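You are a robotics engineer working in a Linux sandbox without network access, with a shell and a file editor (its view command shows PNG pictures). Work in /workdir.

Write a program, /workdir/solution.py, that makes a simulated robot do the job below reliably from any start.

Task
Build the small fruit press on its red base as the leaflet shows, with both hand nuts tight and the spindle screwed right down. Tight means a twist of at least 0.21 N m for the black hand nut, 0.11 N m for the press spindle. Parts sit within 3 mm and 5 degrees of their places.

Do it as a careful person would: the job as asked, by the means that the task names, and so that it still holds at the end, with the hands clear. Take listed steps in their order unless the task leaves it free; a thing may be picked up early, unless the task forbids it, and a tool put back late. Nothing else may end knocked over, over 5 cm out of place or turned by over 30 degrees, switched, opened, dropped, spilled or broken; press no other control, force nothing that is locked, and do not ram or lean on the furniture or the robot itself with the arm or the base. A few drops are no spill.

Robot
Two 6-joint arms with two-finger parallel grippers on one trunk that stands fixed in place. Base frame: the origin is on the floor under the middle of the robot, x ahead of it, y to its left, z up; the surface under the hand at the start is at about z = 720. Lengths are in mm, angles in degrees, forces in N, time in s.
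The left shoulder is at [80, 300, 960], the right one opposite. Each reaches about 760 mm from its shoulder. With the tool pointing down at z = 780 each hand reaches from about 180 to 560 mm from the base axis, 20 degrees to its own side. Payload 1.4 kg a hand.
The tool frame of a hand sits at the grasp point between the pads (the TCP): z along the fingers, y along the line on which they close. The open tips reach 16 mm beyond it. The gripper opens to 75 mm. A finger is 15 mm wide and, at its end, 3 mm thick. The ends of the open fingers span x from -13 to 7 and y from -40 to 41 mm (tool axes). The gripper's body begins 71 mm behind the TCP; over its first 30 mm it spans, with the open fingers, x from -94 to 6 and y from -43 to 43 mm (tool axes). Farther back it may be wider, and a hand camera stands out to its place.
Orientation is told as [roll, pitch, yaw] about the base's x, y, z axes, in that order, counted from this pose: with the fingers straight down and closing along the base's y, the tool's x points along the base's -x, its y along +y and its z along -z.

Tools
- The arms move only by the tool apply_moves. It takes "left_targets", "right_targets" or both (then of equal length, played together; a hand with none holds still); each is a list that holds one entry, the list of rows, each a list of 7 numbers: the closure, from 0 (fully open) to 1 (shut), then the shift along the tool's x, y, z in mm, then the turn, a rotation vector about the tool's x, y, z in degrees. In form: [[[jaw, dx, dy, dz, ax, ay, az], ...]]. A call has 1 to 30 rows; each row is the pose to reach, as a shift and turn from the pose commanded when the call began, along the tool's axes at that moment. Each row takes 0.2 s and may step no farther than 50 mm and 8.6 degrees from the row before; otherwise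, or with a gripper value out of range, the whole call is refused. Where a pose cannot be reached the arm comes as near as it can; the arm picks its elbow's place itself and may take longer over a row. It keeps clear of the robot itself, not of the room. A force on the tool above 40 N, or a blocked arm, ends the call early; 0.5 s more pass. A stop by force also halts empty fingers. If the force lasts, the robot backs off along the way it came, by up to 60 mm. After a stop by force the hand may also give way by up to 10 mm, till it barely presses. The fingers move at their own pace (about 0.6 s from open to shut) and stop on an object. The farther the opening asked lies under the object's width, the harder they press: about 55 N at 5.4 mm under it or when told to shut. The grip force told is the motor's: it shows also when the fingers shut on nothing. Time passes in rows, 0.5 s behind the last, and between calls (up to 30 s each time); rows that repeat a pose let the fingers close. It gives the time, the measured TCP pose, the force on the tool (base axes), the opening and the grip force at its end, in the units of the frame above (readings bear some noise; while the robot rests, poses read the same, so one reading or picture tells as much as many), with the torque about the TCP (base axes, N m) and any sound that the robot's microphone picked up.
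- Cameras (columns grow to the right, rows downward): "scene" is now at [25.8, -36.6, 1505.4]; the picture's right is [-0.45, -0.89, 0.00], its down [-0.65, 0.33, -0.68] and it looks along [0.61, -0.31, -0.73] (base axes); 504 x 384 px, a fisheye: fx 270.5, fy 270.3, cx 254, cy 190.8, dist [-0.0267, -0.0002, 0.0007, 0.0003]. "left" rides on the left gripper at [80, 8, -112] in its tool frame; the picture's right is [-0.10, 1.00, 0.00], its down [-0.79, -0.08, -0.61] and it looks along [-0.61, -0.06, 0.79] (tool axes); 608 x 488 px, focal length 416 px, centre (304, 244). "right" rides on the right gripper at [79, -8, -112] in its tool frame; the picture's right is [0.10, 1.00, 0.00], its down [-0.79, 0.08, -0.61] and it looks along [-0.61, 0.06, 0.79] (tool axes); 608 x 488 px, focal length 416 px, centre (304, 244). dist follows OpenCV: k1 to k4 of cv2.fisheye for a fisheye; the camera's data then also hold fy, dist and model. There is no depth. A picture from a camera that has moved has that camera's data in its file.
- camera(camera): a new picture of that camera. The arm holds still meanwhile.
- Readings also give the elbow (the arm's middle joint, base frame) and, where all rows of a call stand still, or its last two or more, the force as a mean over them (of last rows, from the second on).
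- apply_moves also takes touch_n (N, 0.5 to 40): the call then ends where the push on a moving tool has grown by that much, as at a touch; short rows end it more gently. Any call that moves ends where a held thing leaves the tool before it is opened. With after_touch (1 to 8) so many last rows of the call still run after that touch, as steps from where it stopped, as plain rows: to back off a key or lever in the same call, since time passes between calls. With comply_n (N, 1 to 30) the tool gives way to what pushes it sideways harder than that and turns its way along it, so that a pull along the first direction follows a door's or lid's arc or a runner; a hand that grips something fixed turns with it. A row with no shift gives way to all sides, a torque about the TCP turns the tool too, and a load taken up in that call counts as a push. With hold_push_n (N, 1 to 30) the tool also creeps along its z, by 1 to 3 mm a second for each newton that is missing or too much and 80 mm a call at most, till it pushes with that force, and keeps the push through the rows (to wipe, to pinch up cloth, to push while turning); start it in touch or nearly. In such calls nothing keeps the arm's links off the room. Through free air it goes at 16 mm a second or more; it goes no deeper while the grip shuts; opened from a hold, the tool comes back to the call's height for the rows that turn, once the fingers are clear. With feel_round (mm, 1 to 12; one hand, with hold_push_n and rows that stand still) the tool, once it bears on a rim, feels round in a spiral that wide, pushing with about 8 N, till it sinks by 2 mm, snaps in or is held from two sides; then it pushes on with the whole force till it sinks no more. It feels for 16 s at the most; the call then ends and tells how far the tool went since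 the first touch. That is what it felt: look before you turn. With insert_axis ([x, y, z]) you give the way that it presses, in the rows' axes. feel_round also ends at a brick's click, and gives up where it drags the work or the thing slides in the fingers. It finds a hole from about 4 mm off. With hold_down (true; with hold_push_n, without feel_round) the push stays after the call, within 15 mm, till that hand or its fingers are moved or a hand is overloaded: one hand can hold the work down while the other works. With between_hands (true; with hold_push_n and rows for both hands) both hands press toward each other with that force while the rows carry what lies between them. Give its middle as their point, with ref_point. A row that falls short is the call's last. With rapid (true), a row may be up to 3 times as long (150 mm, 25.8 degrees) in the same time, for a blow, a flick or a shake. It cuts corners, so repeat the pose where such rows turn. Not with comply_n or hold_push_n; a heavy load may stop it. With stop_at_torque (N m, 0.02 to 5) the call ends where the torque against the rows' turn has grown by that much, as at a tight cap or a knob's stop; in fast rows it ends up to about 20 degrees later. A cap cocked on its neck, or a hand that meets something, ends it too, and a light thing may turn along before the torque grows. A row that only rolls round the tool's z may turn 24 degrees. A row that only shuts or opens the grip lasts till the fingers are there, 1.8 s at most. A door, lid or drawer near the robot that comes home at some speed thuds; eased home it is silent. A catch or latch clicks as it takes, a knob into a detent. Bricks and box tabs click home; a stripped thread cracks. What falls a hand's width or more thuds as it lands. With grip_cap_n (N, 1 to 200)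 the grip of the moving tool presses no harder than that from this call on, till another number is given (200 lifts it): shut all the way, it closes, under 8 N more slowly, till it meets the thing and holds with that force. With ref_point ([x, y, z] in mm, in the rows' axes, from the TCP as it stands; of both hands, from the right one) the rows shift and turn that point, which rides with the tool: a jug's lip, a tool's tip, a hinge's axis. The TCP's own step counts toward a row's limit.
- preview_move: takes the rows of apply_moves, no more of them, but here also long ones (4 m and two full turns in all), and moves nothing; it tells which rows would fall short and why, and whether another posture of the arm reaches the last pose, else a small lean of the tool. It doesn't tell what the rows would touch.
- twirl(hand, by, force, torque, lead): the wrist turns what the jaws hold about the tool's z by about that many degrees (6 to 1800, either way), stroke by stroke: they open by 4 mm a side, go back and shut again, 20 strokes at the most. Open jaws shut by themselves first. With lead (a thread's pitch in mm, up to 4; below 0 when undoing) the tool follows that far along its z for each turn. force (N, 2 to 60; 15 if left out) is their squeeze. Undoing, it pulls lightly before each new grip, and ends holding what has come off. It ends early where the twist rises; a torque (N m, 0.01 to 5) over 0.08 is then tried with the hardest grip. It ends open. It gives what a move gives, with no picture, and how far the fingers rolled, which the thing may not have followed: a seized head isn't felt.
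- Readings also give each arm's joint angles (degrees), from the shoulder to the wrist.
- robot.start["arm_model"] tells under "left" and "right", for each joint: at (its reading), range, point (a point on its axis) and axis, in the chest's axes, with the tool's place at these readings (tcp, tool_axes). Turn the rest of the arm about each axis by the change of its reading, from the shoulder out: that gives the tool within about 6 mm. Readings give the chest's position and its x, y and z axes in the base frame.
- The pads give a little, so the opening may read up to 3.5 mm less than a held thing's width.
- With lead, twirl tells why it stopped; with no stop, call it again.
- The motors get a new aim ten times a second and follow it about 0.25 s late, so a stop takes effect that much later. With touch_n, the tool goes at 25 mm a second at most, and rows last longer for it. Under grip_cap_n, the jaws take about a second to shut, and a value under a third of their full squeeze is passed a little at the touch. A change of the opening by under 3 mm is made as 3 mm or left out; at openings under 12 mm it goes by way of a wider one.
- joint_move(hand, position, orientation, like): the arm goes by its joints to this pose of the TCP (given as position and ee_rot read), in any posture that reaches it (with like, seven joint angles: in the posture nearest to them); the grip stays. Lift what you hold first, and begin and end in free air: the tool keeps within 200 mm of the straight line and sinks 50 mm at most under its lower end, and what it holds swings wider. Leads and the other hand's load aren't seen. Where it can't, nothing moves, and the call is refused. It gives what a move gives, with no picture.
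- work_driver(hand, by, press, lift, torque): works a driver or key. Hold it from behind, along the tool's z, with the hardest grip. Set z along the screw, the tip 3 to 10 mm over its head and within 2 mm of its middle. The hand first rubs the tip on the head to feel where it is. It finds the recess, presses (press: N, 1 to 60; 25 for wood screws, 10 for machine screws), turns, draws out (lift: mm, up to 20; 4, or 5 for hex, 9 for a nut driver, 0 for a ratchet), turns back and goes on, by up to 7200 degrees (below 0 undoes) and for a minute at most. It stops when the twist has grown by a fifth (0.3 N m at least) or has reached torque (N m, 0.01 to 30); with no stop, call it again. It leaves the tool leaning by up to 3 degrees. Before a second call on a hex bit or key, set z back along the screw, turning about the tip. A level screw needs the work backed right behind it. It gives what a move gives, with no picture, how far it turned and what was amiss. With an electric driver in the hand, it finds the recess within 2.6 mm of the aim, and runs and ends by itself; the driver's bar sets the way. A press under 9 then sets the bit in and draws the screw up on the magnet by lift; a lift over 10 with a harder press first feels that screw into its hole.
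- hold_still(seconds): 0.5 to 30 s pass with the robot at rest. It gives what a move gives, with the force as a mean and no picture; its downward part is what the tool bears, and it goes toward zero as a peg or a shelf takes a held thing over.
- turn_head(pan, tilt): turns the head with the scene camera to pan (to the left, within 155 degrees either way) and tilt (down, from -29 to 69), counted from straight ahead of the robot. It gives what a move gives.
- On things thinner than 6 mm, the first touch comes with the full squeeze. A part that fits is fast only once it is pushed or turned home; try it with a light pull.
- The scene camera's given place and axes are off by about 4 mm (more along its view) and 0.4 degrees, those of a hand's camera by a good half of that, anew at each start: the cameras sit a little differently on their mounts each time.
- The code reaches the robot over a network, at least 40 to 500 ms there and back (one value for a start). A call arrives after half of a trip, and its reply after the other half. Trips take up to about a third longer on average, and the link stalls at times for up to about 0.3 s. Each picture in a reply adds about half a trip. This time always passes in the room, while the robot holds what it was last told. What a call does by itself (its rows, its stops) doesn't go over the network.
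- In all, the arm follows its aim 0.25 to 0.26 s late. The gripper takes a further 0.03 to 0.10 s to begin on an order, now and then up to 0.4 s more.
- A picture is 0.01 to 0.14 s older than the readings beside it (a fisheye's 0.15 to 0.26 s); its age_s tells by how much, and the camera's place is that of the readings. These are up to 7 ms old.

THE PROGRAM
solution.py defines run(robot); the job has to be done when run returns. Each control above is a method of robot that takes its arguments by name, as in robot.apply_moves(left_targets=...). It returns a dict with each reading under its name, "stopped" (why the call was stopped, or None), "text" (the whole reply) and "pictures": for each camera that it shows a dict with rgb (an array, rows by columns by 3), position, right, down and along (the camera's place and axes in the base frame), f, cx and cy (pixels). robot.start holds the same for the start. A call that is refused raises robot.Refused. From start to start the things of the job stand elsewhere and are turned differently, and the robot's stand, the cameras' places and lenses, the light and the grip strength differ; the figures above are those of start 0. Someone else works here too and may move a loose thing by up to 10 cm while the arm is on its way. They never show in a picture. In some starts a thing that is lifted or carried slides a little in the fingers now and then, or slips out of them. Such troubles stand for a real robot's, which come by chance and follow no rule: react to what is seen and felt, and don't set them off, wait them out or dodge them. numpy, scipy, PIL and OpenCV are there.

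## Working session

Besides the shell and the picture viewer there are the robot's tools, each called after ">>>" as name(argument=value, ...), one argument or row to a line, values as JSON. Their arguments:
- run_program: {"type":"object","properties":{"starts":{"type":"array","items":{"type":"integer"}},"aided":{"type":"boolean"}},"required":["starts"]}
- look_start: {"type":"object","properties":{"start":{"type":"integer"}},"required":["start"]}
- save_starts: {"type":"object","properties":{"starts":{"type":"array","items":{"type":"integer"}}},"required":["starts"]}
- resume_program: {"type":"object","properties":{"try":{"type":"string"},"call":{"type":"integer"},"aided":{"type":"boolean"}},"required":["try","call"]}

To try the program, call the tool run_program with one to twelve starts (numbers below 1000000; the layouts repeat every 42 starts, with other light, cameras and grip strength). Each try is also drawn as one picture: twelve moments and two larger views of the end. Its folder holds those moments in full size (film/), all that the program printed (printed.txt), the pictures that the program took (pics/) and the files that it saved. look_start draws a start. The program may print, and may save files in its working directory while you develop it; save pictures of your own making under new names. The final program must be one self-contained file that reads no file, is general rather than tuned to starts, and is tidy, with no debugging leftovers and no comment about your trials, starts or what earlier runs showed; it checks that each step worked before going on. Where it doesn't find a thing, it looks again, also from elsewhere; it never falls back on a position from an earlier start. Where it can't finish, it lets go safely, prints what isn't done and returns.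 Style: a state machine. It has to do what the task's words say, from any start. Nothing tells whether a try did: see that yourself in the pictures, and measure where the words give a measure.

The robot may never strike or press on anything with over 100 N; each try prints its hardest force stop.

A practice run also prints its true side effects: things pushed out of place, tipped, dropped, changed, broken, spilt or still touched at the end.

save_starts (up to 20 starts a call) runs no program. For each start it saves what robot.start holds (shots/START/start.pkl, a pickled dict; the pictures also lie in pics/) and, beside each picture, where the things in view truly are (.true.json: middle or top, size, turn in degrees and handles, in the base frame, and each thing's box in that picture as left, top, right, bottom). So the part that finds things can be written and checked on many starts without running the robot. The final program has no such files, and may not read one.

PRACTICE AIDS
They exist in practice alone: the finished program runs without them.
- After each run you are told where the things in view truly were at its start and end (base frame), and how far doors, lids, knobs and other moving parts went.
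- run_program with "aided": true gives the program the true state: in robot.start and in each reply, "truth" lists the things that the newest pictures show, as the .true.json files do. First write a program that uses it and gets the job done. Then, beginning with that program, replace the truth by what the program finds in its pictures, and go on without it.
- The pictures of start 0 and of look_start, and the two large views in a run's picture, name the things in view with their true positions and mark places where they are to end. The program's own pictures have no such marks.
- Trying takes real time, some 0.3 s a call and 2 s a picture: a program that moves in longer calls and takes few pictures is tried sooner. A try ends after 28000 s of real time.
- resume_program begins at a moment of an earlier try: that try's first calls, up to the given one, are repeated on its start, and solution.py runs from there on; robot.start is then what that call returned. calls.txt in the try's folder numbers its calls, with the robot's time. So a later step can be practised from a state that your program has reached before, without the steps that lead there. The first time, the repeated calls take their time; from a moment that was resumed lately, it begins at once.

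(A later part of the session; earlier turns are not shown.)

```bash
cd /workdir; cat src/f_arm.py
```

```text
# ---------------------------------------------------------------- the room as far as it is known, and the arms

GEAR_PLAY = 0.1


class Trouble(Exception):
    """A step did not go as it should."""


class Thing:
    def __init__(self, name, shape, frame):
        self.name, self.shape, self.frame = name, shape, frame


class Room:
    """The things found so far. Whatever lies beyond the kit's area counts as occupied."""

    def __init__(self, base):
        self.base = base
        body = Shape()
        body.box(np.eye(4), 122, 400, TABLE, 930)
        for y in (300, -300):
            body.drum(65, y, 65, 930, 1000)
        self.things = [base, Thing("robot", body, np.eye(4))]
        self.far, self.right, self.left = base.frame[0, 3] + 200, base.frame[1, 3] - 400, base.frame[1, 3] + 400

    def clearance(self, points, ignore=()):
        flat = points.reshape(-1, 3)
        x, y, z = flat.T
        least = np.maximum(np.minimum(self.far - x, np.minimum(self.left - y, y - self.right)), z - TABLE - 240)
        least = np.minimum(np.maximum(least, 260 - x), z - TABLE)
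        for thing in self.things:
            if thing not in ignore:
                least = np.minimum(least, thing.shape.distance(carry(inv(thing.frame), flat), 90.0))
        return least.reshape(points.shape[:-1])


def heading(yaw, tilt):
    """The tool's orientation: leaning forward by tilt, with forward turned left by yaw."""
    return rot(Z * yaw) @ rot(-Y * tilt) @ DOWNWARD


def between(a, b, shares):
    """Frames on the straight way from a to b."""
    turn = rotvec(inv(a) @ b)
    return np.array([pose(a[:3, 3] + s * (b[:3, 3] - a[:3, 3]), a[:3, :3] @ rot(s * turn)) for s in shares])


def eased(count):
    """Shares of a way that takes count rows at full pace, with a gentle start and end."""
    pace = np.r_[0.5, np.ones(count - 1), 0.4, 0.1] if count > 1 else np.ones(1)
    return np.cumsum(pace) / pace.sum()


def apart(a, b):
    step = untwist(inv(a) @ b)
    return np.linalg.norm(step[:3]), np.linalg.norm(step[3:])


def hand_balls(opening):
    """Balls (x, y, z, radius) that stand for the hand in collision checks, in the tool's frame."""
    balls = []
    for finger in finger_sections(opening):
        for near, far, count in zip(finger, finger[1:], (5, 3, 2)):
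            for share in np.arange(count) / count:
                ring = near + share * (far - near)
                steps = np.linspace(0, 1, 3 if count == 5 else 6)[:, None]
                for a, b in ((0, 3), (1, 2)):
                    balls += [(*point, 0.0) for point in ring[a] + steps * (ring[b] - ring[a])]
    balls += [(x, y, -78, 16) for x in np.linspace(-80, -6, 5) for y in np.linspace(-33, 33, 5)]
    balls += [(-44, 0, -115, 40), (-44, 0, -150, 40), (0, 0, -130, 18), (30, 0, -130, 18), (58, 0, -125, 18),
              (84, 0, -118, 20)]
    return np.array(balls)


class Arm:
    """One arm. Its joints are the motors' readings; its frames are true ones."""

    def __init__(self, robot, side, room):
        self.robot, self.side, self.room = robot, side, room
        self.chain = Chain(robot.start, side)
        self.joints, self.slop = self.chain.rest, 0.0
        self.note(robot.start)
        self.told_mount = inv(self.chain.forward(self.joints)) @ View(robot.start["pictures"][side]).told
        self.calibration = Calibration(self.chain, self.told_mount)
        self.friction = Friction()
        self.wanted = self.command = self.joints
        self.bias = np.eye(4)
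        self.closure = 0.0
        self.load = self.in_hand = None

    def note(self, reply):
        rotation = Rotation.from_euler("xyz", reply[self.side + "_ee_rot"], degrees=True).as_matrix() @ DOWNWARD
        self.locate(pose(reply[self.side + "_position"], rotation), np.delete(reply[self.side + "_joint angles"], 2))
        self.opening = reply[self.side + "_opening"]
        self.force = np.array(reply[self.side + "_wrist_force"])
        self.moment = np.array(reply[self.side + "_moment"])

    def locate(self, read, seed):
        """Takes in a read pose. The first joint's link trails its motor within the gear's play."""
        joints = self.chain.solve(read, seed)[0]
        self.slop = np.clip(joints[0] - self.joints[0], -GEAR_PLAY, GEAR_PLAY)
        joints[0] -= self.slop
        self.joints = joints

    def frame_at(self, joints):
        return self.bias @ self.calibration.true(joints)

    @property
    def tool(self):
        return self.frame_at(self.joints)

    @property
    def eye(self):
        return self.tool @ self.calibration.mount

    def look(self):
        view = View(self.robot.camera(camera=self.side)["pictures"][self.side])
        self.locate(view.told @ inv(self.told_mount), self.joints)
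        return view

    def bearing(self, point):
        """The direction from the shoulder to a point."""
        x, y = (point - self.chain.points[0])[:2]
        return np.degrees(np.arctan2(y, x))

    def reach(self, frames):
        """The joints for each frame, and the degrees they have to spare (negative if out of reach)."""
        joints, miss = self.calibration.joints(frames, self.chain.rest)
        return joints, np.where(miss < 0.2, self.chain.slack(joints), -99.0)

    def clearance(self, joints, opening=None, ignore=(), laden=True):
        """For each joint vector, how far the hand, the forearm and the load stay from the room's things."""
        joints = np.atleast_2d(joints)
        balls = hand_balls(self.opening if opening is None else opening)
        if self.load and laden:
            skin = carry(self.in_hand, self.load.shape.points)
            balls = np.vstack([balls, np.c_[skin, np.abs(self.load.shape.radii)]])
        tools, pivots = self.calibration.true(joints), self.chain.links(joints)[2]
        points = balls[:, :3] @ tools[:, :3, :3].transpose(0, 2, 1) + tools[:, None, :3, 3]
        forearm = pivots[:, 3:4] + np.linspace(0, 0.6, 4)[:, None] * (pivots[:, 2:3] - pivots[:, 3:4])
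        points = np.concatenate([points, forearm, pivots[:, 4:]], 1)
        radii = np.r_[balls[:, 3], [45.0] * 6]
        return (self.room.clearance(points, (self.load, *ignore)) - radii).min(1)

    def column(self, frame, lowest=0.0):
        """Of the frames straight over this one, the lowest that is well clear of the room, else the best in reach."""
        rises = lowest + np.arange(0, 150, 10.0)
        frames = np.array([shifted(frame, rise * Z) for rise in rises])
        joints, slack = self.reach(frames)
        count = max(np.cumprod(slack > -6).sum(), 1)
        room, rises = self.clearance(joints[:count]), rises[:count]
        return frames[np.where(room >= 25, 1000 - rises, room + 0.08 * rises).argmax()]

    def send(self, commands, **options):
        """Runs one row for each joint command. Raises Trouble if the arm is stopped."""
        for first in range(0, len(commands), 20):
            chunk = np.array(commands[first:first + 20])
            back = inv(self.chain.forward(self.command))
            rows = [[self.closure, *untwist(back @ frame).tolist()] for frame in self.chain.forward(chunk)]
            reply = self.robot.apply_moves(**{self.side + "_targets": [rows]}, **options)
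            self.note(reply)
            self.command = chunk[-1]
            if reply["stopped"] or "out of reach" in reply["text"]:
                self.wanted, self.command = self.joints, self.joints + self.friction.state[:, 0]
                self.friction.covariance[:, 0, 0] += 1
                LOG('STOP', reply["stopped"], [l for l in reply["text"].split('\n') if 'reach' in l])
                raise Trouble(f"the {self.side} arm was stopped: {reply['stopped'] or 'out of reach'}")

    def follow(self, path, free=True, **options):
        """Leads the joints along a path: in free air from where they are, else from where they should be."""
        last = self.joints if free else self.wanted
        lead, commands, run = self.friction.bounded(self.command - last), [], np.zeros(6)
        for joints in path:
            lead = self.friction.lead(lead, joints - last)
            run = np.where(run * (joints - last) < 0, 0, run) + joints - last
            commands.append(joints + lead)
            last = joints
        self.wanted = last
        self.send(commands, **options)
        if free:
            self.friction.learn(self.command - self.joints, run)

    def path_through(self, frames):
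        path, miss = self.calibration.joints(inv(self.bias) @ np.asarray(frames), self.joints)
        if miss.max() > 0.5:
            raise Trouble(f"the {self.side} arm can't reach there")
        return path

    def go(self, goal, pace=22.0, free=True):
        """Goes straight to the goal, by at most pace mm a row."""
        start = self.tool if free else self.frame_at(self.wanted)
        shift, turn = apart(start, goal)
        count = int(max(shift / pace, turn / 6.0)) + 1
        self.follow(self.path_through(between(start, goal, eased(count))), free)

    def settle(self, goal, within=0.6, pace=22.0):
        """Goes to the goal through free air and corrects what is left over."""
        for _ in range(4):
            self.go(goal, pace)
            if np.abs((self.tool - goal)[:3, 3] * (1, 1, 0.6)).max() < within:
                break

    def route(self, goal):
        """The joint path to the goal that keeps best clear of the room, of those tried."""
        start, best = self.joints, (-np.inf, None)
        ends = self.clearance([start, goal])
        lifts = [np.zeros(6)] + [np.array([0, -1.0, 0, 0.5, 0, 0]) * k for k in (7, 14, 24)]
        lifts += [np.array([0, -1.5, 0.8, 0.5, 0, 0]) * k for k in (10, 20)]
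        for first, last in sorted(itertools.product(lifts, lifts), key=lambda pair: np.abs(pair).sum()):
            corners = np.clip([start, start + first, goal + last, goal], self.chain.low + 2, self.chain.high - 2)
            path = np.vstack([np.linspace(a, b, int(np.abs((b - a) * (1, 1, 1, .5, .5, .4)).max() / 1.5) + 2)
                              for a, b in zip(corners, corners[1:])])
            places = self.chain.forward(path)[:, :3, 3]
            gone = np.r_[0, np.cumsum(np.linalg.norm(np.diff(places, axis=0), axis=1))]
            wanted = np.minimum(25, np.minimum(ends[0] + 0.15 * gone, ends[1] + 0.15 * (gone[-1] - gone)) - 2)
            spare = (self.clearance(path) - np.minimum(wanted, 0.75 * wanted)).min()
            if spare > best[0]:
                best = spare, path
            if spare >= 0:
                break
        if best[0] < 0:
            LOG('route', best[0], ends)
        if best[0] < -8:
            raise Trouble(f"no clear way for the {self.side} arm")
        return best[1]

    def travel(self, goal):
        """Goes to the goal frame by a clear way."""
        joints, slack = self.reach(goal)
        if slack < -8:
            raise Trouble(f"the {self.side} arm can't reach there")
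        path = self.route(joints)
        frames = self.chain.forward(path)
        steps = np.array([apart(a, b) for a, b in zip(frames, frames[1:])]) / ((32 if self.load else 38), 7.0)
        gone = np.r_[0, np.cumsum(steps.max(1) + 1e-9)]
        marks = eased(int(gone[-1]) + 1) * gone[-1]
        self.bias = np.eye(4)
        self.follow(np.array([np.interp(marks, gone, column) for column in path.T]).T)

    def set_opening(self, opening, **options):
        """Moves the fingers, with the arm at ease where it is."""
        self.closure = float(np.clip(1 - opening / 75.0, 0, 1))
        self.follow([self.joints] * 3, **options)

    def viewpoint(self, point, yaw, tilt, distance):
        """The tool's frame from which the camera sees the point, beside the fingers, at this distance."""
        spot = self.calibration.mount[:3, 3] + distance * unit(np.array([-0.38, 0, 1]))
        rotation = heading(self.bearing(point) + yaw, tilt)
        return pose(point - rotation @ spot, rotation)

    def screens(self, ignore=()):
        """Everything that may hide something from the hand's camera."""
        back, hand = inv(self.eye), inv(self.calibration.mount)
        found = [(make_gripper(self.opening), hand, 1.5)]
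        return found + [(thing.shape, hand @ self.in_hand if thing is self.load else back @ thing.frame, 1.5)
                        for thing in self.room.things if thing not in ignore]

    def park(self):
        outward = np.sign(self.chain.points[0, 1])
        self.travel(pose((240, outward * 480, TABLE + 310), heading(outward * 45, 10)))

    def find_mount(self, view):
        """Where the camera sits on the hand, from the fingers' outline, and the share of it that was seen."""
        mount = self.told_mount
        fit = Fit(view, [make_fingers(self.opening)], lambda x: [inv(mount @ twist(x))], [2, 2, 3, 0.2, 0.2, 0.2])
        fit.search(20)
        fit.refine((4, 2, 1, 0.6))
        LOG('mount', fit.x, fit.share)
        return fit.x, fit.share[0]

    def sight_base(self, view):
        """Measures the camera's pose from the base in the view. An empty hand learns from it for good."""
        base, eye = self.room.base, self.eye
        doubt = self.calibration.doubt(self.joints)[0]
        fit = Fit(view, [base.shape], lambda x: [inv(eye @ twist(x)) @ base.frame], 3 * doubt, self.screens([base]))
        if doubt[3:].max() > 0.4:
            fit.search(70, [(0, 0, 0, 0, 0, roll) for roll in doubt[5] * np.linspace(-2, 2, 5)])
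            fit.refine((5, 3))
        fit.refine()
        LOG('  base', self.side, fit.x, fit.found, fit.share)
        if fit.found[0] < (20 if self.load else 60) or fit.share[0] < 0.65:
            return False
        if not self.load:
            self.calibration.learn(self.joints, eye @ twist(fit.x), 4 * fit.covariance)
        self.bias = eye @ twist(fit.x) @ inv(self.calibration.true(self.joints) @ self.calibration.mount)
        return True

    def calibrate(self):
        """Looks at the base from the places of which the calibration knows least."""
        centre = self.room.base.frame[:3, 3] + 60 * Z
        frames = np.array([self.viewpoint(centre, yaw, tilt, distance) for yaw in range(-80, 81, 20)
                           for tilt in (5, 15, 25, 35, 45) for distance in (230, 270, 320, 380, 430)])
        joints, slack = self.reach(frames)
        merit = np.where((slack > 8) & (self.clearance(joints) > 35), 0.0, -np.inf)
        choice, mounts, seen = (merit - np.abs(joints - self.chain.rest).sum(1) + 3 * self.clearance(joints)).argmax(), [], 0
        for _ in range(16):
            self.travel(frames[choice])
            view = self.look()
            if not mounts:
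                offset, share = self.find_mount(view)
                if share > 0.8:
                    mounts.append(offset)
                    self.calibration.mount = self.told_mount @ twist(offset)
            seen += bool(mounts) and self.sight_base(view)
            if seen == 10:
                return
            merit[choice] = -np.inf
            choice = (merit + np.linalg.norm(self.calibration.doubt(joints) / Calibration.SCATTER, axis=1)).argmax()
        raise Trouble(f"the {self.side} hand's camera did not find the base")
```

```bash
cd /workdir; cat src/g_plan.py src/h_hand.py
```

```text
# ---------------------------------------------------------------- ways to hold the parts

HALVES = (0, 180)
ROUND = tuple(range(0, 360, 12))
APPROACH_PLAY = 12.0
FINGERTIP = np.array([1.0, 0, 15.5])


class Grip:
    """The fingertips go depth beyond a point of the part and close along the part's y, turned by yaw.

    They let go by opening spare more than the width. Steep tilts and long levers are worth avoiding.
    """

    def __init__(self, point, depth, yaw, width, spare, tilt):
        rotation = heading(yaw, tilt)
        self.frame = pose(np.asarray(point, float) - rotation @ (FINGERTIP - depth * Z), rotation)
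        self.tilt, self.width, self.spare = tilt, width, spare
        self.cost = 0.06 * tilt + 0.04 * point[2] + 0.25 * max(tilt + point[2] / 2 - 68, 0)


class Kind:
    """A sort of part: its shape, the turns that leave it the same, and its grips.

    It is lifted straight by lift where it is taken, and lowered straight by drop to its seat.
    If it misses the seat's opening by more than play, it comes to rest rim above the seat.
    """

    def __init__(self, shape, turns, holds, lift, drop, rim, play):
        self.shape, self.turns, self.lift, self.drop, self.rim, self.play = shape, turns, lift, drop, rim, play
        self.grips = [Grip(*hold, tilt) for hold in holds for tilt in range(0, 55, 5)]


STAVE_HOLDS = [((0, 0, 92), 8, 0, 31, 4), ((0, 0, 72), 9, 0, 31, 4), ((0, 0, 86), 9, 90, 12, 6), ((0, 0, 72), 9, 90, 12, 6)]
KINDS = {
    "stave": Kind(make_stave(), HALVES, STAVE_HOLDS, 70, 100, 22.3, (1.4, 0.3)),
    "hoop": Kind(make_hoop(), ROUND, [((0, 68.6, 11), 0, yaw, 16, 6) for yaw in HALVES], 30, 40, 13, (2.5, 2.5)),
    "plunger": Kind(make_plunger(), ROUND, [((0, 0, 116), 8, 0, 28, 10)], 30, 115, 23, (2, 2)),
    "cap": Kind(make_cap(), ROUND, [((0, 0, 7), 3, 0, 30, 10)], 25, 25, 9.7, (1, 1)),
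    "crossbar": Kind(make_bar(), HALVES, [((0, 0, 9), 4, 0, 34, 10)], 30, 40, 26.4, (0.5, 0.5)),
    "nut": Kind(make_nut(), ROUND, [((0, 0, 13), 6, 0, 32, 10)], 25, 25, 8.4, (0.5, 0.5)),
    "spindle": Kind(make_spindle(), HALVES, [((0, 0, HANDLE), 8, 0, 28, 10)], 40, 40, 24.5, (0.5, 0.5)),
}


def rate_holds(arm, frames, grips, rise, ignore, extra=0.0):
    """How well the arm can hold the part at each frame with each grip, there and raised by rise."""
    merits = np.full((len(frames), len(grips)), -np.inf)
    tools = np.array([[frame @ grip.frame for grip in grips] for frame in frames])
    facing = wrap(np.degrees(np.arctan2(-tools[..., 0, 1], tools[..., 1, 1])) - arm.bearing(frames[0][:3, 3]))
    rows, columns = np.nonzero(np.abs(facing) < 112)
    joints, slack = arm.reach(tools[rows, columns])
    slack = np.minimum(slack, arm.reach(pose(rise * Z) @ tools[rows, columns])[1] + 6)
    openings, costs = np.array([(grip.width + grip.spare + extra, grip.cost) for grip in grips])[columns].T
    for opening in set(openings[slack > 3]):
        some = (slack > 3) & (openings == opening)
        room = arm.clearance(joints[some], opening, ignore, laden=False)
        merits[rows[some], columns[some]] = (0.7 * np.minimum(room, 8) + 3 * np.minimum(room - 2, 0) - costs[some]
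                                             + 0.3 * np.minimum(slack[some], 18)
                                             - 0.015 * np.abs(facing[rows[some], columns[some]]))
    return merits


def spun(frame, turns):
    return [frame @ upright(0, 0, 0, turn) for turn in turns]


class Plan:
    """Which arm takes a thing by which grip, how the thing is turned for that, and its seat."""

    def __init__(self, merit, arm, thing, grip, turn, seat):
        self.merit, self.arm, self.thing, self.grip, self.turn, self.seat = merit, arm, thing, grip, turn, seat


def rate_picks(arm, thing):
    kind = KINDS[thing.name]
    return rate_holds(arm, spun(thing.frame, kind.turns), kind.grips, kind.lift, [thing], APPROACH_PLAY)


def best_plan(arm, thing, picks, seats, places):
    kind = KINDS[thing.name]
    total = picks.max(0) + places.max(0)
    best = total.argmax()
    return Plan(total[best], arm, thing, kind.grips[best], kind.turns[picks[:, best].argmax()],
                seats[places[:, best].argmax()])


def plan_move(arms, thing, seats):
    """The best way for one of the arms to bring the thing to one of the seats."""
    kind = KINDS[thing.name]
    plans = [best_plan(arm, thing, rate_picks(arm, thing), seats,
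                       rate_holds(arm, seats, kind.grips, kind.drop, [thing])) for arm in arms]
    return max(plans, key=lambda plan: plan.merit)


def plan_staves(arms, staves, pockets):
    """Shares out the staves among the pockets, which are filled in the given order; a plan for each pocket."""
    room, kind = arms[0].room, KINDS["stave"]
    picks = [[rate_picks(arm, stave) for arm in arms] for stave in staves]
    present, table = list(room.things), []
    for pocket in pockets:
        seats = spun(pocket, HALVES)
        places = [rate_holds(arm, seats, kind.grips, kind.drop, staves) for arm in arms]
        table.append([max((best_plan(arm, stave, pick, seats, place) for arm, pick, place in zip(arms, own, places)),
                          key=lambda plan: plan.merit) for stave, own in zip(staves, picks)])
        room.things.append(Thing("stave", kind.shape, pocket))
    room.things[:] = present
    merits = np.maximum([[plan.merit for plan in row] for row in table], -1000)
    return [table[i][j] for i, j in zip(*linear_sum_assignment(merits, maximize=True))]


# ---------------------------------------------------------------- taking and placing

def fit_thing(arm, view, thing, sigma, reach=0):
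    """Fits a thing that stands in the room; reach is how many pixels from its known place it is sought."""
    placed = inv(arm.eye) @ thing.frame
    fit = Fit(view, [thing.shape], lambda x: [placed @ twist(x)], sigma, arm.screens([thing]))
    if reach:
        fit.search(reach)
        fit.refine((3, 2))
    fit.refine()
    LOG('  fit', thing.name, fit.x, fit.found, fit.share)
    SHOW(thing.name, view, fit)
    return fit


def update(arm, view, thing, sigma, reach=0):
    fit = fit_thing(arm, view, thing, sigma, reach)
    if fit.found[0] < 15 or fit.share[0] < 0.65:
        raise Trouble(f"the {thing.name} is not where it was")
    thing.frame = thing.frame @ twist(fit.x)


def look_at_load(arm, view):
    """Measures how the load lies in the hand."""
    hand, held = inv(arm.calibration.mount), arm.as_taken
    fit = Fit(view, [arm.load.shape], lambda x: [hand @ twist(x) @ held], [1.5, 0.4, 1.5, 0.3, 1.5, 0.25], arm.screens([arm.load]))
    fit.refine((5, 3, 2, 1.2, 0.8, 0.6))
    LOG('  load', arm.load.name, fit.x, fit.found, fit.share, 'sd', np.sqrt(np.diag(fit.covariance)), 'op', arm.opening)
    SHOW('load', view, fit)
    arm.in_hand = twist(fit.x) @ held


def take(plan):
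    arm, thing, grip = plan.arm, plan.thing, plan.grip
    thing.frame = thing.frame @ upright(0, 0, 0, plan.turn)
    arm.set_opening(grip.width + grip.spare + APPROACH_PLAY)
    backs = np.array([thing.frame @ grip.frame @ pose((0, 0, -back)) for back in (110, 90, 70, 50)])
    joints, slack = arm.reach(backs)
    arm.travel(backs[((slack > 2) & (arm.clearance(joints) > 8)).argmax()])
    update(arm, arm.look(), thing, [10, 10, 1.5, 0.7, 0.7, 3], 25)
    arm.go(thing.frame @ grip.frame @ pose((0, 0, -38)))
    update(arm, arm.look(), thing, [2, 2, 1, 0.5, 0.5, 1])
    arm.settle(thing.frame @ grip.frame, 1.0, 12)
    error = untwist(inv(arm.tool) @ thing.frame @ grip.frame)
    LOG('  grasp err', untwist(inv(thing.frame @ grip.frame) @ arm.tool))
    arm.set_opening(0)
    LOG('  opening', arm.opening)
    arm.load = thing
    arm.in_hand = arm.as_taken = twist(error * (1, 0, 1, 0, 1, 0)) @ inv(grip.frame)
    arm.go(arm.column(arm.tool, 30), 10)
    LOG('  lifted', arm.tool[:3, 3], arm.opening, arm.force)


def offset_from(arm, seat):
    """Where the load is, in its seat's axes."""
    return untwist(inv(seat) @ arm.tool @ arm.in_hand)


def holding_at(arm, seat, offset):
    return seat @ pose(offset) @ inv(arm.in_hand)


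def hover(arm, seat, height):
    """Brings the load to this height over its seat, and lines it up by the camera."""
    low = holding_at(arm, seat, height * Z)
    top = arm.column(low, 6)
    arm.travel(top)
    rise = height + top[2, 3] - low[2, 3]
    while True:
        view = arm.look()
        look_at_load(arm, view)
        arm.sight_base(view)
        LOG('  hover', rise, offset_from(arm, seat))
        if rise < height + 25:
            break
        arm.settle(holding_at(arm, seat, rise * Z), 1.2)
        rise = height + 6
        arm.go(holding_at(arm, seat, rise * Z), 7)


class Opening:
    """Where an opening may lie about its supposed place, given the landings that missed it."""

    MARKS = np.linspace(-4, 4, 41)

    def __init__(self, play):
        self.play = play
        self.odds = (2 + self.MARKS[:, None] ** 2 + self.MARKS ** 2) ** -2.5

    def hits(self, places, axis, blur):
        return 1 / (1 + np.exp((np.abs(np.subtract.outer(places, self.MARKS)) - self.play[axis]) / blur))

    def aim(self):
        chance = self.hits(self.MARKS, 0, 0.3) @ self.odds @ self.hits(self.MARKS, 1, 0.3)
        return self.MARKS[list(np.unravel_index(chance.argmax(), chance.shape))]

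    def missed(self, place):
        self.odds *= 1 - 0.9 * np.outer(self.hits(place[0], 0, 0.18), self.hits(place[1], 1, 0.18))


def wanted_height(arm, seat):
    return (inv(seat) @ arm.frame_at(arm.wanted) @ arm.in_hand)[2, 3]


def peck(arm, seat, place, rim):
    """Lifts the load just clear of the rim and sets it down lightly at this place."""
    for _ in range(3):
        arm.go(holding_at(arm, seat, (*place, rim + 7)), 7)
        if abs(offset_from(arm, seat)[2] - rim - 7) < 3:
            break
    arm.follow(arm.path_through([holding_at(arm, seat, (*place, rim + rise)) for rise in (5, 2.5, 0, -2.5, -5, -7)]), False)
    return offset_from(arm, seat)


def rock_in(arm, seat, across, way, rim):
    """Sets the load down leaning, so that one corner dips into the opening, slides it along the seat's y
    till that corner meets the wall, and rights it."""
    marks = (0, 4, 12, 16)
    steps = np.array([np.interp(np.arange(17), marks, values)
                      for values in ((-3, -3, 11, 0.5), (7, -3.5, -7, -15), (3, 3, 3, 0))]).T
    frames = [seat @ pose((across, way * along, rim + rise), rot(-X * way * lean)) @ inv(arm.in_hand)
              for along, rise, lean in steps]
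    for _ in range(3):
        arm.go(frames[0], 7)
        if np.abs(offset_from(arm, seat)[:3] - (across, -3 * way, rim + 7)).max() < 1.8:
            break
    LOG('  start', offset_from(arm, seat))
    arm.follow(arm.path_through(frames[1:]), False)
    return offset_from(arm, seat)


def press(arm, seat, depth=7.0):
    """Lowers the load, as it lies, till it bears on its seat. Tells how high it stays."""
    arm.go(shifted(arm.frame_at(arm.wanted), -Z * (depth + wanted_height(arm, seat))), 4, free=False)
    LOG('  pressed', offset_from(arm, seat), arm.force)
    return offset_from(arm, seat)[2]


def insert(arm, seat):
    """Tries the load on its seat's opening till it sinks in, and presses it home."""
    kind = KINDS[arm.load.name]
    opening, correction, levels = Opening(kind.play), np.zeros(2), [kind.rim]
    for _ in range(24):
        aim = opening.aim()
        landing = peck(arm, seat, aim + correction, kind.rim)
        LOG('  peck', aim, correction, landing, arm.force)
        caught = landing[2] < np.median(levels) - 1.0
        if caught and press(arm, seat) < 3.5:
            return
        levels.append(landing[2])
        opening.missed(landing)
        correction += 0.6 * np.clip(aim - landing[:2], -3, 3)
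        if caught or len(levels) % 6 == 0:
            arm.go(holding_at(arm, seat, (kind.rim + 8) * Z), 7, free=False)
            look_at_load(arm, arm.look())
    raise Trouble(f"the {arm.load.name} does not go in")


def release(arm, grip):
    thing = arm.load
    thing.frame = arm.tool @ arm.in_hand
    arm.load = None
    arm.set_opening(grip.width + grip.spare)
    arm.go(arm.tool @ pose((0, 0, -45)), 10)
```

```bash
cd /workdir; for f in devlog setup e3 e5 e2 lay u8 core fs mm; do echo "## $f"; cat dev/$f.py; done; cat dev/sum.sh; ls runs | tail -30; ls start0 start0/pics
```

```text
## devlog
import pickle as _pk, time as _tm
np.set_printoptions(precision=2,suppress=True,linewidth=220)
_T0=_tm.time()
def LOG(*a):
    with open('log.txt','a') as f: print('%.0f'%(_tm.time()-_T0),*[round(float(x),2) if isinstance(x,(float,np.floating)) else x for x in a],file=f)
def DUMP(name,o): _pk.dump(o,open(name,'wb'))
_N=[0]
def SHOW(name,view,fit,sc=2):
    im=cv2.resize((255*(view.rgb[...,::-1]/255).clip(0,1)**0.7).astype('u1'),None,fx=sc,fy=sc,interpolation=cv2.INTER_CUBIC); P=[]
    for t in fit.traces():
        t.scan(3); pl,w=t.match(np.zeros(len(t.points)),0.7); P+=list(t.pixels)
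        for p,ww in zip(t.pixels,w): cv2.circle(im,tuple(np.round(((p+0.5)*sc-0.5)*8).astype(int)),10,(0,255,0) if ww>0.3 else (255,0,255),-1,cv2.LINE_AA,3)
    if view.bend is None: im=im[::-1,::-1]
    _N[0]+=1; cv2.imwrite('f%03d_%s.jpg'%(_N[0],name),im,[cv2.IMWRITE_JPEG_QUALITY,85])
    with open('log.txt','a') as f: print('      -> f%03d'%_N[0],file=f)
import io as _io, base64 as _b64
class Counting:
    def __init__(s,r,n=0): s.r=r; s.n=n; s.start=r.start; s.Refused=r.Refused; s.truth=[]; s.t=0
    def __getattr__(s,k):
        v=getattr(s.r,k)
        def f(**kw):
            s.n+=1; out=v(**kw); s.last=out; s.t=out.get('t',s.t)
            if out.get('truth'): s.truth=out['truth']
            for l in out['text'].split('\n'):
                if l.strip() and not l.startswith(('left_','right_','chest','head','t:','left joints allow','right joints allow')) and k!='camera' and 'truth' not in l[:8]: LOG('  TEXT',s.n,l[:200])
            return out
        return f
def SAVE(name,robot,state):
    G=globals()
    class P(_pk.Pickler):
        def persistent_id(s,o):
            if o is robot: return 'robot'
            if isinstance(o,type) and G.get(o.__name__) is o and o.__module__==Thing.__module__: return 'c:'+o.__name__
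            for k,v in KINDS.items():
                if o is v.shape: return 's:'+k
    with open(name+'.pkl','wb') as f: _pk.dump(robot.n,f); P(f).dump(state)
    LOG('CHECKPOINT',name,'call',robot.n,'t',robot.t)
def LOAD(path,robot):
    G=globals()
    class U(_pk.Unpickler):
        def persistent_load(s,k): return robot if k=='robot' else G[k[2:]] if k[0]=='c' else KINDS[k[2:]].shape
    with open(path,'rb') as f: robot.n=_pk.load(f); return U(f).load()
def TRUE(robot,word):
    LOG('  TRUTH',[(t['name'][-6:],t['centre'],t['foot_top_z'],t['yaw'],t['tilt']) for t in robot.truth if word in t['name']])
FR=[]
_follow=Arm.follow
def _f(self,path,free=True,**o):
    j0=self.joints.copy(); c0=self.command.copy(); st=self.friction.state.copy()
    _follow(self,path,free,**o)
    FR.append(dict(side=self.side,free=free,j0=j0,c0=c0,path=np.array(path),cmd=self.command.copy(),j=self.joints.copy(),slop=self.slop,state=st,load=self.load.name if self.load else None,F=self.force,M=self.moment,w=self.chain.weight(self.joints)[0]))
    if len(FR)%10==0: DUMP('fr.pkl',FR)
Arm.follow=_f
## setup
KIND={'oak stave':'stave','iron hoop':'hoop','wooden plunger':'plunger','brass thrust cap':'cap','black hand nut':'nut','red crossbar':'crossbar','press spindle':'spindle'}
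def setup(robot):
    robot.turn_head(pan=-5,tilt=58)
    B=make_base(); W=upright(474,-59,720)
    room=Room(Thing('base',B,W)); room.far=720;room.right=-480
    arms=[Arm(robot,s,room) for s in ('left','right')]
    for a in arms: a.park()
    r=robot.camera(camera='scene')
    for t in r['truth']:
        if t['name'] in KIND:
            k=KIND[t['name']]; room.things.append(Thing(k,KINDS[k].shape,upright(*t['centre'][:2],t['foot_top_z'][0],t['yaw']+90*(k=='spindle'))))
    for sg in (1,-1):
        st=[t for t in room.things if t.name=='stave' and sg*t.frame[1,3]>0]
        room.things.append(Thing('rack',make_rack(),upright(*np.mean([t.frame[:2,3] for t in st],0),720,yaw_of(st[0].frame))))
    if not any(t.name=='spindle' for t in room.things): room.things.append(Thing('spindle',KINDS['spindle'].shape,upright(577,247,726,9)))
    room.things.append(Thing('holder',make_holder(),[t for t in room.things if t.name=='spindle'][0].frame))
    for a in arms: a.calibrate(); LOG(a.calibration.x,a.friction.state.T); a.park()
    return room,arms
## e3
def move(robot,arms,p):
    a=p.arm; LOG('MOVE',p.thing.name,a.side,p.merit,p.grip.width,p.grip.tilt,p.thing.frame[:3,3],p.seat[:3,3],'t',robot.t)
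    for b in arms:
        if b is not a and abs(b.tool[1,3])<450: b.park()
    take(p); hover(a,p.seat,KINDS[p.thing.name].rim+6); insert(a,p.seat)
    release(a,p.grip); p.thing.frame=p.seat; v=a.look(); a.sight_base(v); fit=fit_thing(a,v,p.thing,[2,2,3,2,2,2],10)
def named(room,n): return [t for t in room.things if t.name==n]
def run(robot):
    robot=Counting(robot)
    room,arms=LOAD('/workdir/runs/017_start0/cal.pkl',robot); W=room.base.frame
    pockets=[W@upright(0,0,FLOOR,a)@pose((POCKET_RADIUS,0,0)) for a in (36,-36,108,-108,180,0,72,-72,144,-144)]
    for p in plan_staves(arms,named(room,'stave'),pockets): move(robot,arms,p)
    SAVE('staves',robot,(room,arms))
    move(robot,arms,plan_move(arms,named(room,'hoop')[0],spun(W@pose((0,0,110.8)),range(0,360,36)))); TRUE(robot,'hoop'); SAVE('hoop',robot,(room,arms))
    move(robot,arms,plan_move(arms,named(room,'plunger')[0],spun(W@pose((0,0,FLOOR)),ROUND))); TRUE(robot,'plunger'); SAVE('plunger',robot,(room,arms))
    move(robot,arms,plan_move(arms,named(room,'cap')[0],spun(W@pose((0,0,FLOOR+STEM_TOP)),ROUND))); TRUE(robot,'cap'); SAVE('cap',robot,(room,arms))
## e5
def move(robot,arms,p):
    a=p.arm; LOG('MOVE',p.thing.name,a.side,p.merit,p.grip.width,p.grip.tilt,p.thing.frame[:3,3],p.seat[:3,3],'t',robot.t)
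    for b in arms:
        if b is not a and abs(b.tool[1,3])<450: b.park()
    take(p); hover(a,p.seat,28); ok=0
    for k in range(8):
        e=rock_in(a,p.seat,0,(-1)**k,22.3); LOG('  rock',k,e,a.force)
        if e[2]<17:
            ok+=1
            if ok==3: break
            a.go(holding_at(a,p.seat,(0,0,29)),5,False)
        else: a.go(holding_at(a,p.seat,(0,0,29)),5,False); look_at_load(a,a.look())
    else: insert(a,p.seat)
    press(a,p.seat); look_at_load(a,a.look())
    release(a,p.grip); p.thing.frame=p.seat; v=a.look(); a.sight_base(v); fit=fit_thing(a,v,p.thing,[2,2,3,2,2,2],10)
def named(room,n): return [t for t in room.things if t.name==n]
def run(robot):
    robot=Counting(robot)
    room,arms=LOAD('/workdir/runs/017_start0/cal.pkl',robot); W=room.base.frame
    pockets=[W@upright(0,0,FLOOR,a)@pose((POCKET_RADIUS,0,0)) for a in (36,-36,108,-108,180,0,72,-72,144,-144)]
    for p in plan_staves(arms,named(room,'stave'),pockets): move(robot,arms,p)
    SAVE('staves',robot,(room,arms))
## e2
REC=[]
def find_base(view,shape):
    f=Fit(view,[shape],lambda x:[inv(view.told)@upright(470+x[0],-40+x[1],TABLE,x[2])],[100,100,10])
    f.search(40,[(0,0,a) for a in range(-12,13,4)]); f.refine((1.5,0.8,0.6)); return view.told@f.scene(f.x)[0]
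KIND={'oak stave':'stave','iron hoop':'hoop','wooden plunger':'plunger','brass thrust cap':'cap','black hand nut':'nut','red crossbar':'crossbar','press spindle':'spindle'}
def setup(robot):
    robot.turn_head(pan=-5,tilt=58)
    B=make_base(); W=upright(474,-59,720)
    room=Room(Thing('base',B,W)); room.far=720;room.right=-480
    arms=[Arm(robot,s,room) for s in ('left','right')]
    for a in arms: a.park()
    r=robot.camera(camera='scene')
    for t in r['truth']:
        if t['name'] in KIND:
            k=KIND[t['name']]; room.things.append(Thing(k,KINDS[k].shape,upright(*t['centre'][:2],t['foot_top_z'][0],t['yaw']+90*(k=='spindle'))))
    for sg in (1,-1):
        st=[t for t in room.things if t.name=='stave' and sg*t.frame[1,3]>0]
        room.things.append(Thing('rack',make_rack(),upright(*np.mean([t.frame[:2,3] for t in st],0),720,yaw_of(st[0].frame))))
    if not any(t.name=='spindle' for t in room.things): room.things.append(Thing('spindle',KINDS['spindle'].shape,upright(577,247,726,9)))
    room.things.append(Thing('holder',make_holder(),[t for t in room.things if t.name=='spindle'][0].frame))
    for a in arms: a.calibrate(); LOG(a.calibration.x,a.friction.state.T); a.park()
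    return room,arms
def staves(robot,room,arms):
    W=room.base.frame
    pockets=[W@upright(0,0,FLOOR,a)@pose((POCKET_RADIUS,0,0)) for a in (36,-36,108,-108,180,0,72,-72,144,-144)]
    plans=plan_staves(arms,[t for t in room.things if t.name=='stave'],pockets); last=None
    for p in plans:
        a=p.arm; LOG('STAVE',a.side,p.merit,p.grip.width,p.grip.tilt,p.thing.frame[:3,3],p.seat[:3,3])
        if last and last is not a: last.park()
        last=a; take(p); hover(a,p.seat,30)
        n=plans.index(p); err=lambda: untwist(inv(p.seat)@a.tool@a.in_hand)
        if n%3==2:
            a.go(p.seat@pose((0,1.5,23))@inv(a.in_hand),3); LOG('  before',err())
            r=robot.apply_moves(**{a.side+'_targets':[[[1.0,0,0,0,0,0,0]]*3]},hold_push_n=8,feel_round=4,insert_axis=(a.tool[:3,:3].T@-Z).tolist())
            a.note(r); LOG('  feel',err(),a.force,r['t'],r['stopped'],[l for l in r['text'].split('\n') if not l.startswith(('left_','right_','chest','head','t:'))])
            a.wanted=a.joints; a.command=a.joints+a.friction.state[:,0]; a.friction.covariance[:,0,0]+=1
            if err()[2]>18: a.go(shifted(a.tool,25*Z)); a.settle(shifted(p.seat,28*Z)@inv(a.in_hand))
        off=np.zeros(3)
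        for k,dy in enumerate((0,0,.5,-.5,0,1,-1,0,.5,-.5,1.5,-1.5)):
            if err()[2]<18.5: break
            if k:
                a.follow(a.path_through([p.seat@pose(off+(0,dy,z))@inv(a.in_hand) for z in (24,27,30)]))
            a.follow(a.path_through([p.seat@pose(off+(0,dy,z))@inv(a.in_hand) for z in (27,24.5,22,19.5,17,15)]),False)
            e=err(); LOG('  peck',k,dy,off,e); off[:2]-=0.6*(e[:2]-(0,dy))
        a.go(shifted(p.seat,-5*Z)@inv(a.in_hand),4,free=False); LOG('  seated',err(),a.force)
        if n<2:
            for d in ((0,0,-15,0,0,0),(0,0,-25,0,0,0),(10,0,-15,0,0,0),(-10,0,-15,0,0,0),(0,10,-15,0,0,0),(0,-10,-15,0,0,0),(0,0,-10,0,0,4),(0,0,-10,0,0,-4),(0,0,-10,3,0,0),(0,0,-10,-3,0,0),(0,0,-5,0,0,0)):
                a.go(p.seat@twist(np.array(d,float))@inv(a.in_hand),5,free=False); a.follow([a.wanted]*3,False); REC.append((a.joints,a.command,a.force,a.moment,a.chain.links(a.joints))); DUMP('rec.pkl',REC); LOG('  probe',d,err(),a.force,a.moment)
        release(a,p.grip); p.thing.frame=p.seat; update(a,a.look(),p.thing,[2,2,3,2,2,2],10); LOG('  placed',untwist(inv(p.seat)@p.thing.frame))
    last.park()
def run(robot):
    room,arms=setup(robot); staves(robot,room,arms)
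## lay
from core import *
import json,time
KIND={'oak stave':'stave','iron hoop':'hoop','wooden plunger':'plunger','brass thrust cap':'cap','black hand nut':'nut','red crossbar':'crossbar','press spindle':'spindle'}
def truth_of(n):
    T=[]
    for c in ('scene','left','right'):
        for t in json.load(open(f'/workdir/shots/{n}/pics/000_{c}.true.json'))['things']:
            if not any(u['name']==t['name'] and u['centre']==t['centre'] for u in T): T.append(t)
    return T
def layout(n):
    class R: start=pickle.load(open(f'/workdir/shots/{n}/start.pkl','rb'))
    W=upright(475,-59,720); room=Room(Thing('base',make_base(),W)); room.far=720; room.right=-480
    arms=[Arm(R,s,room) for s in ('left','right')]
    for t in truth_of(n):
        if t['name'] in KIND:
            k=KIND[t['name']]; room.things.append(Thing(k,KINDS[k].shape,upright(*t['centre'][:2],t['foot_top_z'][0],t['yaw']+90*(k=='spindle'))))
    for sg in (1,-1):
        st=[t for t in room.things if t.name=='stave' and sg*t.frame[1,3]>0]
        if st: room.things.append(Thing('rack',make_rack(),upright(*np.mean([t.frame[:2,3] for t in st],0),720,yaw_of(st[0].frame))))
    return room,arms
## u8
from lay import *
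for n in range(0,40,4):
    room,arms=layout(n); W=room.base.frame; st=[t for t in room.things if t.name=='stave']
    if len(st)<10: print(n,'only',len(st)); continue
    for order in ((36,-36,108,-108,180,0,72,-72,144,-144),(0,72,-72,144,-144,36,-36,108,-108,180),(0,108,-108,180,36,-36,72,-72,144,-144)):
        pockets=[W@upright(0,0,FLOOR,a)@pose((POCKET_RADIUS,0,0)) for a in order]
        t=time.time(); P=plan_staves(arms,st,pockets)
        print(n,'%.0f'%sum(p.merit for p in P),' '.join('%d%s%s%d/%.0f:%.0f'%(a,p.arm.side[0],'W' if p.grip.width>20 else 'T',p.grip.tilt,carry(p.grip.frame,FINGERTIP)[2],p.merit) for a,p in zip(order,P)))
## core
import sys,glob,pickle; sys.path.insert(0,'/workdir/dev')
for _f in sorted(glob.glob('/workdir/src/*.py')): exec(compile(open(_f).read(),_f,'exec'))
exec(open('/workdir/dev/parts_p.py').read())
np.set_printoptions(precision=2,suppress=True,linewidth=200)
def LOG(*a): pass
def mkview(rgb):
    return View(dict(rgb=rgb,f=415.7,cx=304,cy=244,position=(0,0,0),right=X,down=Y,along=Z))
def draw(view,traces,sc=2,g=0.7):
    im=cv2.resize((255*(view.rgb[...,::-1]/255).clip(0,1)**g).astype('u1'),None,fx=sc,fy=sc,interpolation=cv2.INTER_CUBIC)
    for t in traces:
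        t.scan(3); pl,w=t.match(np.zeros(len(t.points)),0.7)
        for p,ww in zip(t.pixels,w): cv2.circle(im,tuple(np.round(((p+0.5)*sc-0.5)*8).astype(int)),8,(0,255,0) if ww>0.3 else (255,0,255),-1,cv2.LINE_AA,3)
    return im[::-1,::-1].copy() if view.bend is None else im
def crop(view,traces,sc=3,size=150,g=0.7):
    im=draw(view,traces,sc,g); p=np.vstack([t.pixels for t in traces]); c=(p.min(0)+p.max(0))/2 if len(p) else np.array([300,240])
    if view.bend is None: c=np.array([view.width,view.height])-c
    return cv2.getRectSubPix(im,(int(size*sc),int(size*sc)),tuple(map(float,c*sc)))
def sheet(ims,cols,name='/workdir/dev/m.png'):
    ims=list(ims)
    while len(ims)%cols: ims.append(ims[0]*0)
    cv2.imwrite(name,np.vstack([np.hstack(ims[i:i+cols]) for i in range(0,len(ims),cols)]))
## fs
import sys,cv2,glob,numpy as np
# fs.py run cols scale n n n ...
run,cols,sc=sys.argv[1],int(sys.argv[2]),float(sys.argv[3]); ims=[]
d=glob.glob(f'/workdir/runs/{run}*')[0]
for n in sys.argv[4:]:
    f=glob.glob(f'{d}/f{int(n):03d}_*')[0]; im=cv2.resize(cv2.imread(f),(int(1216*sc),int(976*sc)),interpolation=cv2.INTER_AREA); cv2.putText(im,f.split('/')[-1],(4,14),0,0.5,(0,255,255),1); ims.append(im)
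while len(ims)%cols: ims.append(ims[0]*0)
cv2.imwrite('/workdir/dev/m.png',np.vstack([np.hstack(ims[i:i+cols]) for i in range(0,len(ims),cols)]))
## mm
import sys,cv2,numpy as np
# usage: mm.py out cols rot(0/1) files...
out,cols,rot=sys.argv[1],int(sys.argv[2]),int(sys.argv[3]); ims=[]
for f in sys.argv[4:]:
    im=cv2.imread(f)
    if rot: im=im[::-1,::-1].copy()
    if im.shape[:2]!=(488,608): im=cv2.resize(im,(608,488))
    cv2.putText(im,f.split('/')[-1],(4,14),0,0.5,(0,255,255),1); ims.append(im)
while len(ims)%cols: ims.append(ims[0]*0)
cv2.imwrite(out,np.vstack([np.hstack(ims[i:i+cols]) for i in range(0,len(ims),cols)]))
#!/bin/bash
for f in /workdir/runs/$1*/log.txt; do echo $f; grep -E "MOVE|pressed|STOP|route|TEXT|CHECK|TRUTH" $f | cut -c1-130; awk '/MOVE/{printf "%d ",n;n=0} /peck/{n++} END{print n}' $f; done
002_start1
004_start0
005_start0
006_start0
007_start0
007_start1
008_start0
009_start0
010_start0
011_start0
012_start0
013_start0
014_start0
015_start0
016_start0
017_start0
018_start0
019_start0
start0:
pics

start0/pics:
000_left.json
000_left.png
000_right.json
000_right.png
000_scene.json
000_scene.png
```

View /workdir/start0/pics/000_scene.png

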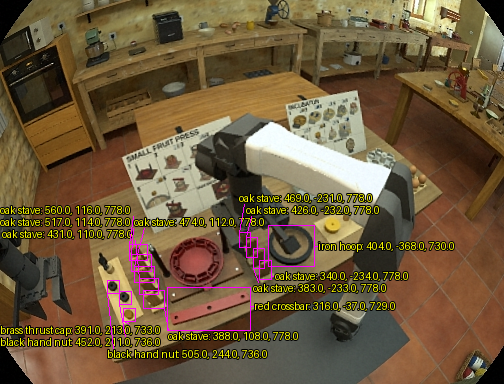

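```bash
cd /workdir; ls runs/019_start0 | head -80; tail -60 runs/019_start0/log.txt | cut -c1-200
```

```text
calls.txt
f001_stave.jpg
f002_stave.jpg
f003_load.jpg
f004_load.jpg
f005_load.jpg
f006_load.jpg
f007_load.jpg
f008_load.jpg
f009_stave.jpg
f010_stave.jpg
f011_stave.jpg
f012_load.jpg
f013_load.jpg
f014_load.jpg
f015_stave.jpg
f016_stave.jpg
f017_stave.jpg
f018_load.jpg
f019_load.jpg
f020_load.jpg
f021_stave.jpg
f022_stave.jpg
f023_stave.jpg
f024_load.jpg
f025_load.jpg
f026_load.jpg
f027_stave.jpg
f028_stave.jpg
f029_stave.jpg
f030_load.jpg
f031_load.jpg
f032_load.jpg
f033_stave.jpg
f034_stave.jpg
f035_stave.jpg
f036_load.jpg
f037_load.jpg
f038_load.jpg
f039_load.jpg
f040_load.jpg
f041_stave.jpg
f042_stave.jpg
f043_stave.jpg
f044_load.jpg
f045_load.jpg
f046_load.jpg
f047_load.jpg
f048_stave.jpg
f049_stave.jpg
f050_stave.jpg
f051_load.jpg
film
film.png
fr.pkl
log.txt
pics
printed.txt
solution.py
500   load stave [ 1.25  0.04 -0.32  0.16 -0.9  -0.03] [35] [0.6] sd [0.87 0.13 0.89 0.15 0.87 0.21] op 11.0
      -> f038
502   start [-1.46 -1.39 27.57 -3.04 -0.02  0.07]
507   rock 2 [-0.1  -0.88  6.88 -0.3  -0.04  0.07] [4.  1.1 0.2]
512   start [-0.96  2.67 28.62  2.85  0.05 -0.18]
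518   rock 3 [ 0.71  1.27 24.91  1.12 -0.05 -0.51] [-9.5 -3.   4.5]
522   load stave [ 0.25 -0.22  0.71 -0.05  0.37  0.06] [37] [0.65] sd [0.99 0.11 0.96 0.15 0.97 0.2 ] op 11.0
      -> f039
526   start [ 0.57 -3.02 29.09 -3.17  0.03  0.31]
532   rock 4 [ 0.46 -1.89  6.64 -0.55  0.06 -0.27] [ 5.5  2.3 -0.3]
535   pressed [ 0.03 -0.68  3.73 -0.04  0.16 -0.13] [ 0.4 -0.5  6.3]
536   load stave [ 0.12 -0.27  0.08  0.07 -0.04 -0.09] [19] [0.56] sd [1.08 0.13 1.   0.2  1.13 0.22] op 11.0
      -> f040
541   base right [ 0.78  0.6   0.75  0.02 -0.03 -0.13] [128] [0.83]
541   fit stave [-0.48 -0.62  0.69  0.01  0.49  0.62] [61] [0.9]
      -> f041
541 MOVE stave right 2.03 31 25 [ 426. -232.  728.] [493.96   2.44 745.8 ] t 495.2
547   fit stave [-1.92 -4.04  0.2  -0.16  0.    0.06] [61] [0.95]
      -> f042
549   fit stave [ 0.02  0.7  -0.   -0.15  0.1  -0.25] [61] [0.97]
      -> f043
555   grasp err [1.68 0.08 0.72 0.24 0.11 0.16]
557   opening 30.0
560   lifted [ 421.26 -234.5   876.21] 30.2 [-0.1  0.1 -1. ]
574   load stave [-0.17  0.17 -0.72 -0.1   0.2  -0.01] [59] [0.92] sd [0.49 0.16 0.68 0.19 0.31 0.23] op 30.2
      -> f044
574   base right [ 0.68 -0.1  -0.11  0.04  0.09  0.07] [4] [0.14]
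574   hover 124.0 [ -7.49   8.8  103.95   2.36   2.58   0.55]
585   load stave [ 0.41  0.22 -1.47 -0.07 -0.03 -0.01] [55] [0.86] sd [0.54 0.18 0.76 0.2  0.33 0.23] op 30.2
      -> f045
585   base right [-1.09  0.01  0.18  0.05 -0.1   0.02] [38] [0.9]
585   hover 34 [-0.82 -0.63 32.44  0.22 -0.01  0.08]
590   start [ 1.38 -3.62 29.71 -3.08 -0.3   0.09]
596   rock 0 [-1.25  5.85 21.44  0.49 -0.26  1.02] [-7.3 -4.2  2.7]
601   load stave [-0.35  0.1  -0.39 -0.12  1.33  0.02] [57] [0.89] sd [0.47 0.16 0.66 0.19 0.32 0.23] op 30.2
      -> f046
605   start [ 0.77  2.32 30.13  2.85 -0.2  -0.08]
611   rock 1 [-0.75 -0.51 13.42  1.06 -0.78 -1.2 ] [ 4.6 -0.6  1.6]
616   start [ 1.01 -2.61 30.65 -2.87 -0.14  0.04]
622   rock 2 [-1.48  0.51 16.68 -0.46 -0.01  0.73] [-4.4 -3.7  2.3]
630   start [-0.61  4.05 28.98  3.03  0.   -0.03]
636   rock 3 [-0.55 -0.31 12.01  1.48 -0.89 -1.27] [ 7.  -0.7  2.7]
640   pressed [-0.11  0.19  9.24  1.41 -1.18 -1.07] [ 5.6 -0.5  8.5]
641   load stave [-0.2   0.09 -0.64 -0.04  1.23  0.  ] [46] [0.9] sd [0.5  0.16 0.69 0.22 0.88 0.23] op 30.2
      -> f047
647   base right [ 0.92  0.21  0.64  0.06  0.08 -0.02] [37] [0.8]
647   fit stave [-0.65 -0.97  1.27 -0.1  -0.44 -0.53] [57] [0.92]
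      -> f048
647 MOVE stave right 8.87 12 10 [ 340. -234.  728.] [ 493.96 -120.44  745.8 ] t 568.6
652   fit stave [-1.51 -3.25  0.46  0.02 -0.54  0.11] [82] [0.85]
      -> f049
654   fit stave [-0.89  0.93  0.51 -0.02  0.49  0.53] [86] [0.9]
      -> f050
657   grasp err [-0.75 -0.02 -0.72  0.2   0.15 -0.03]
659   opening 11.0
663   lifted [ 337.74 -235.29  872.5 ] 11.0 [ 0.3  0.7 -0.4]
672   load stave [-0.08  0.06 -0.05 -0.18 -0.31 -0.18] [76] [0.92] sd [0.54 0.1  0.84 0.1  0.67 0.2 ] op 11.0
      -> f051
672   base right [-0.23 -0.64 -1.16  0.22  0.07  0.12] [149] [0.93]
672   hover 124.0 [ -1.36   5.6  122.19   1.13   0.25   0.3 ]
```

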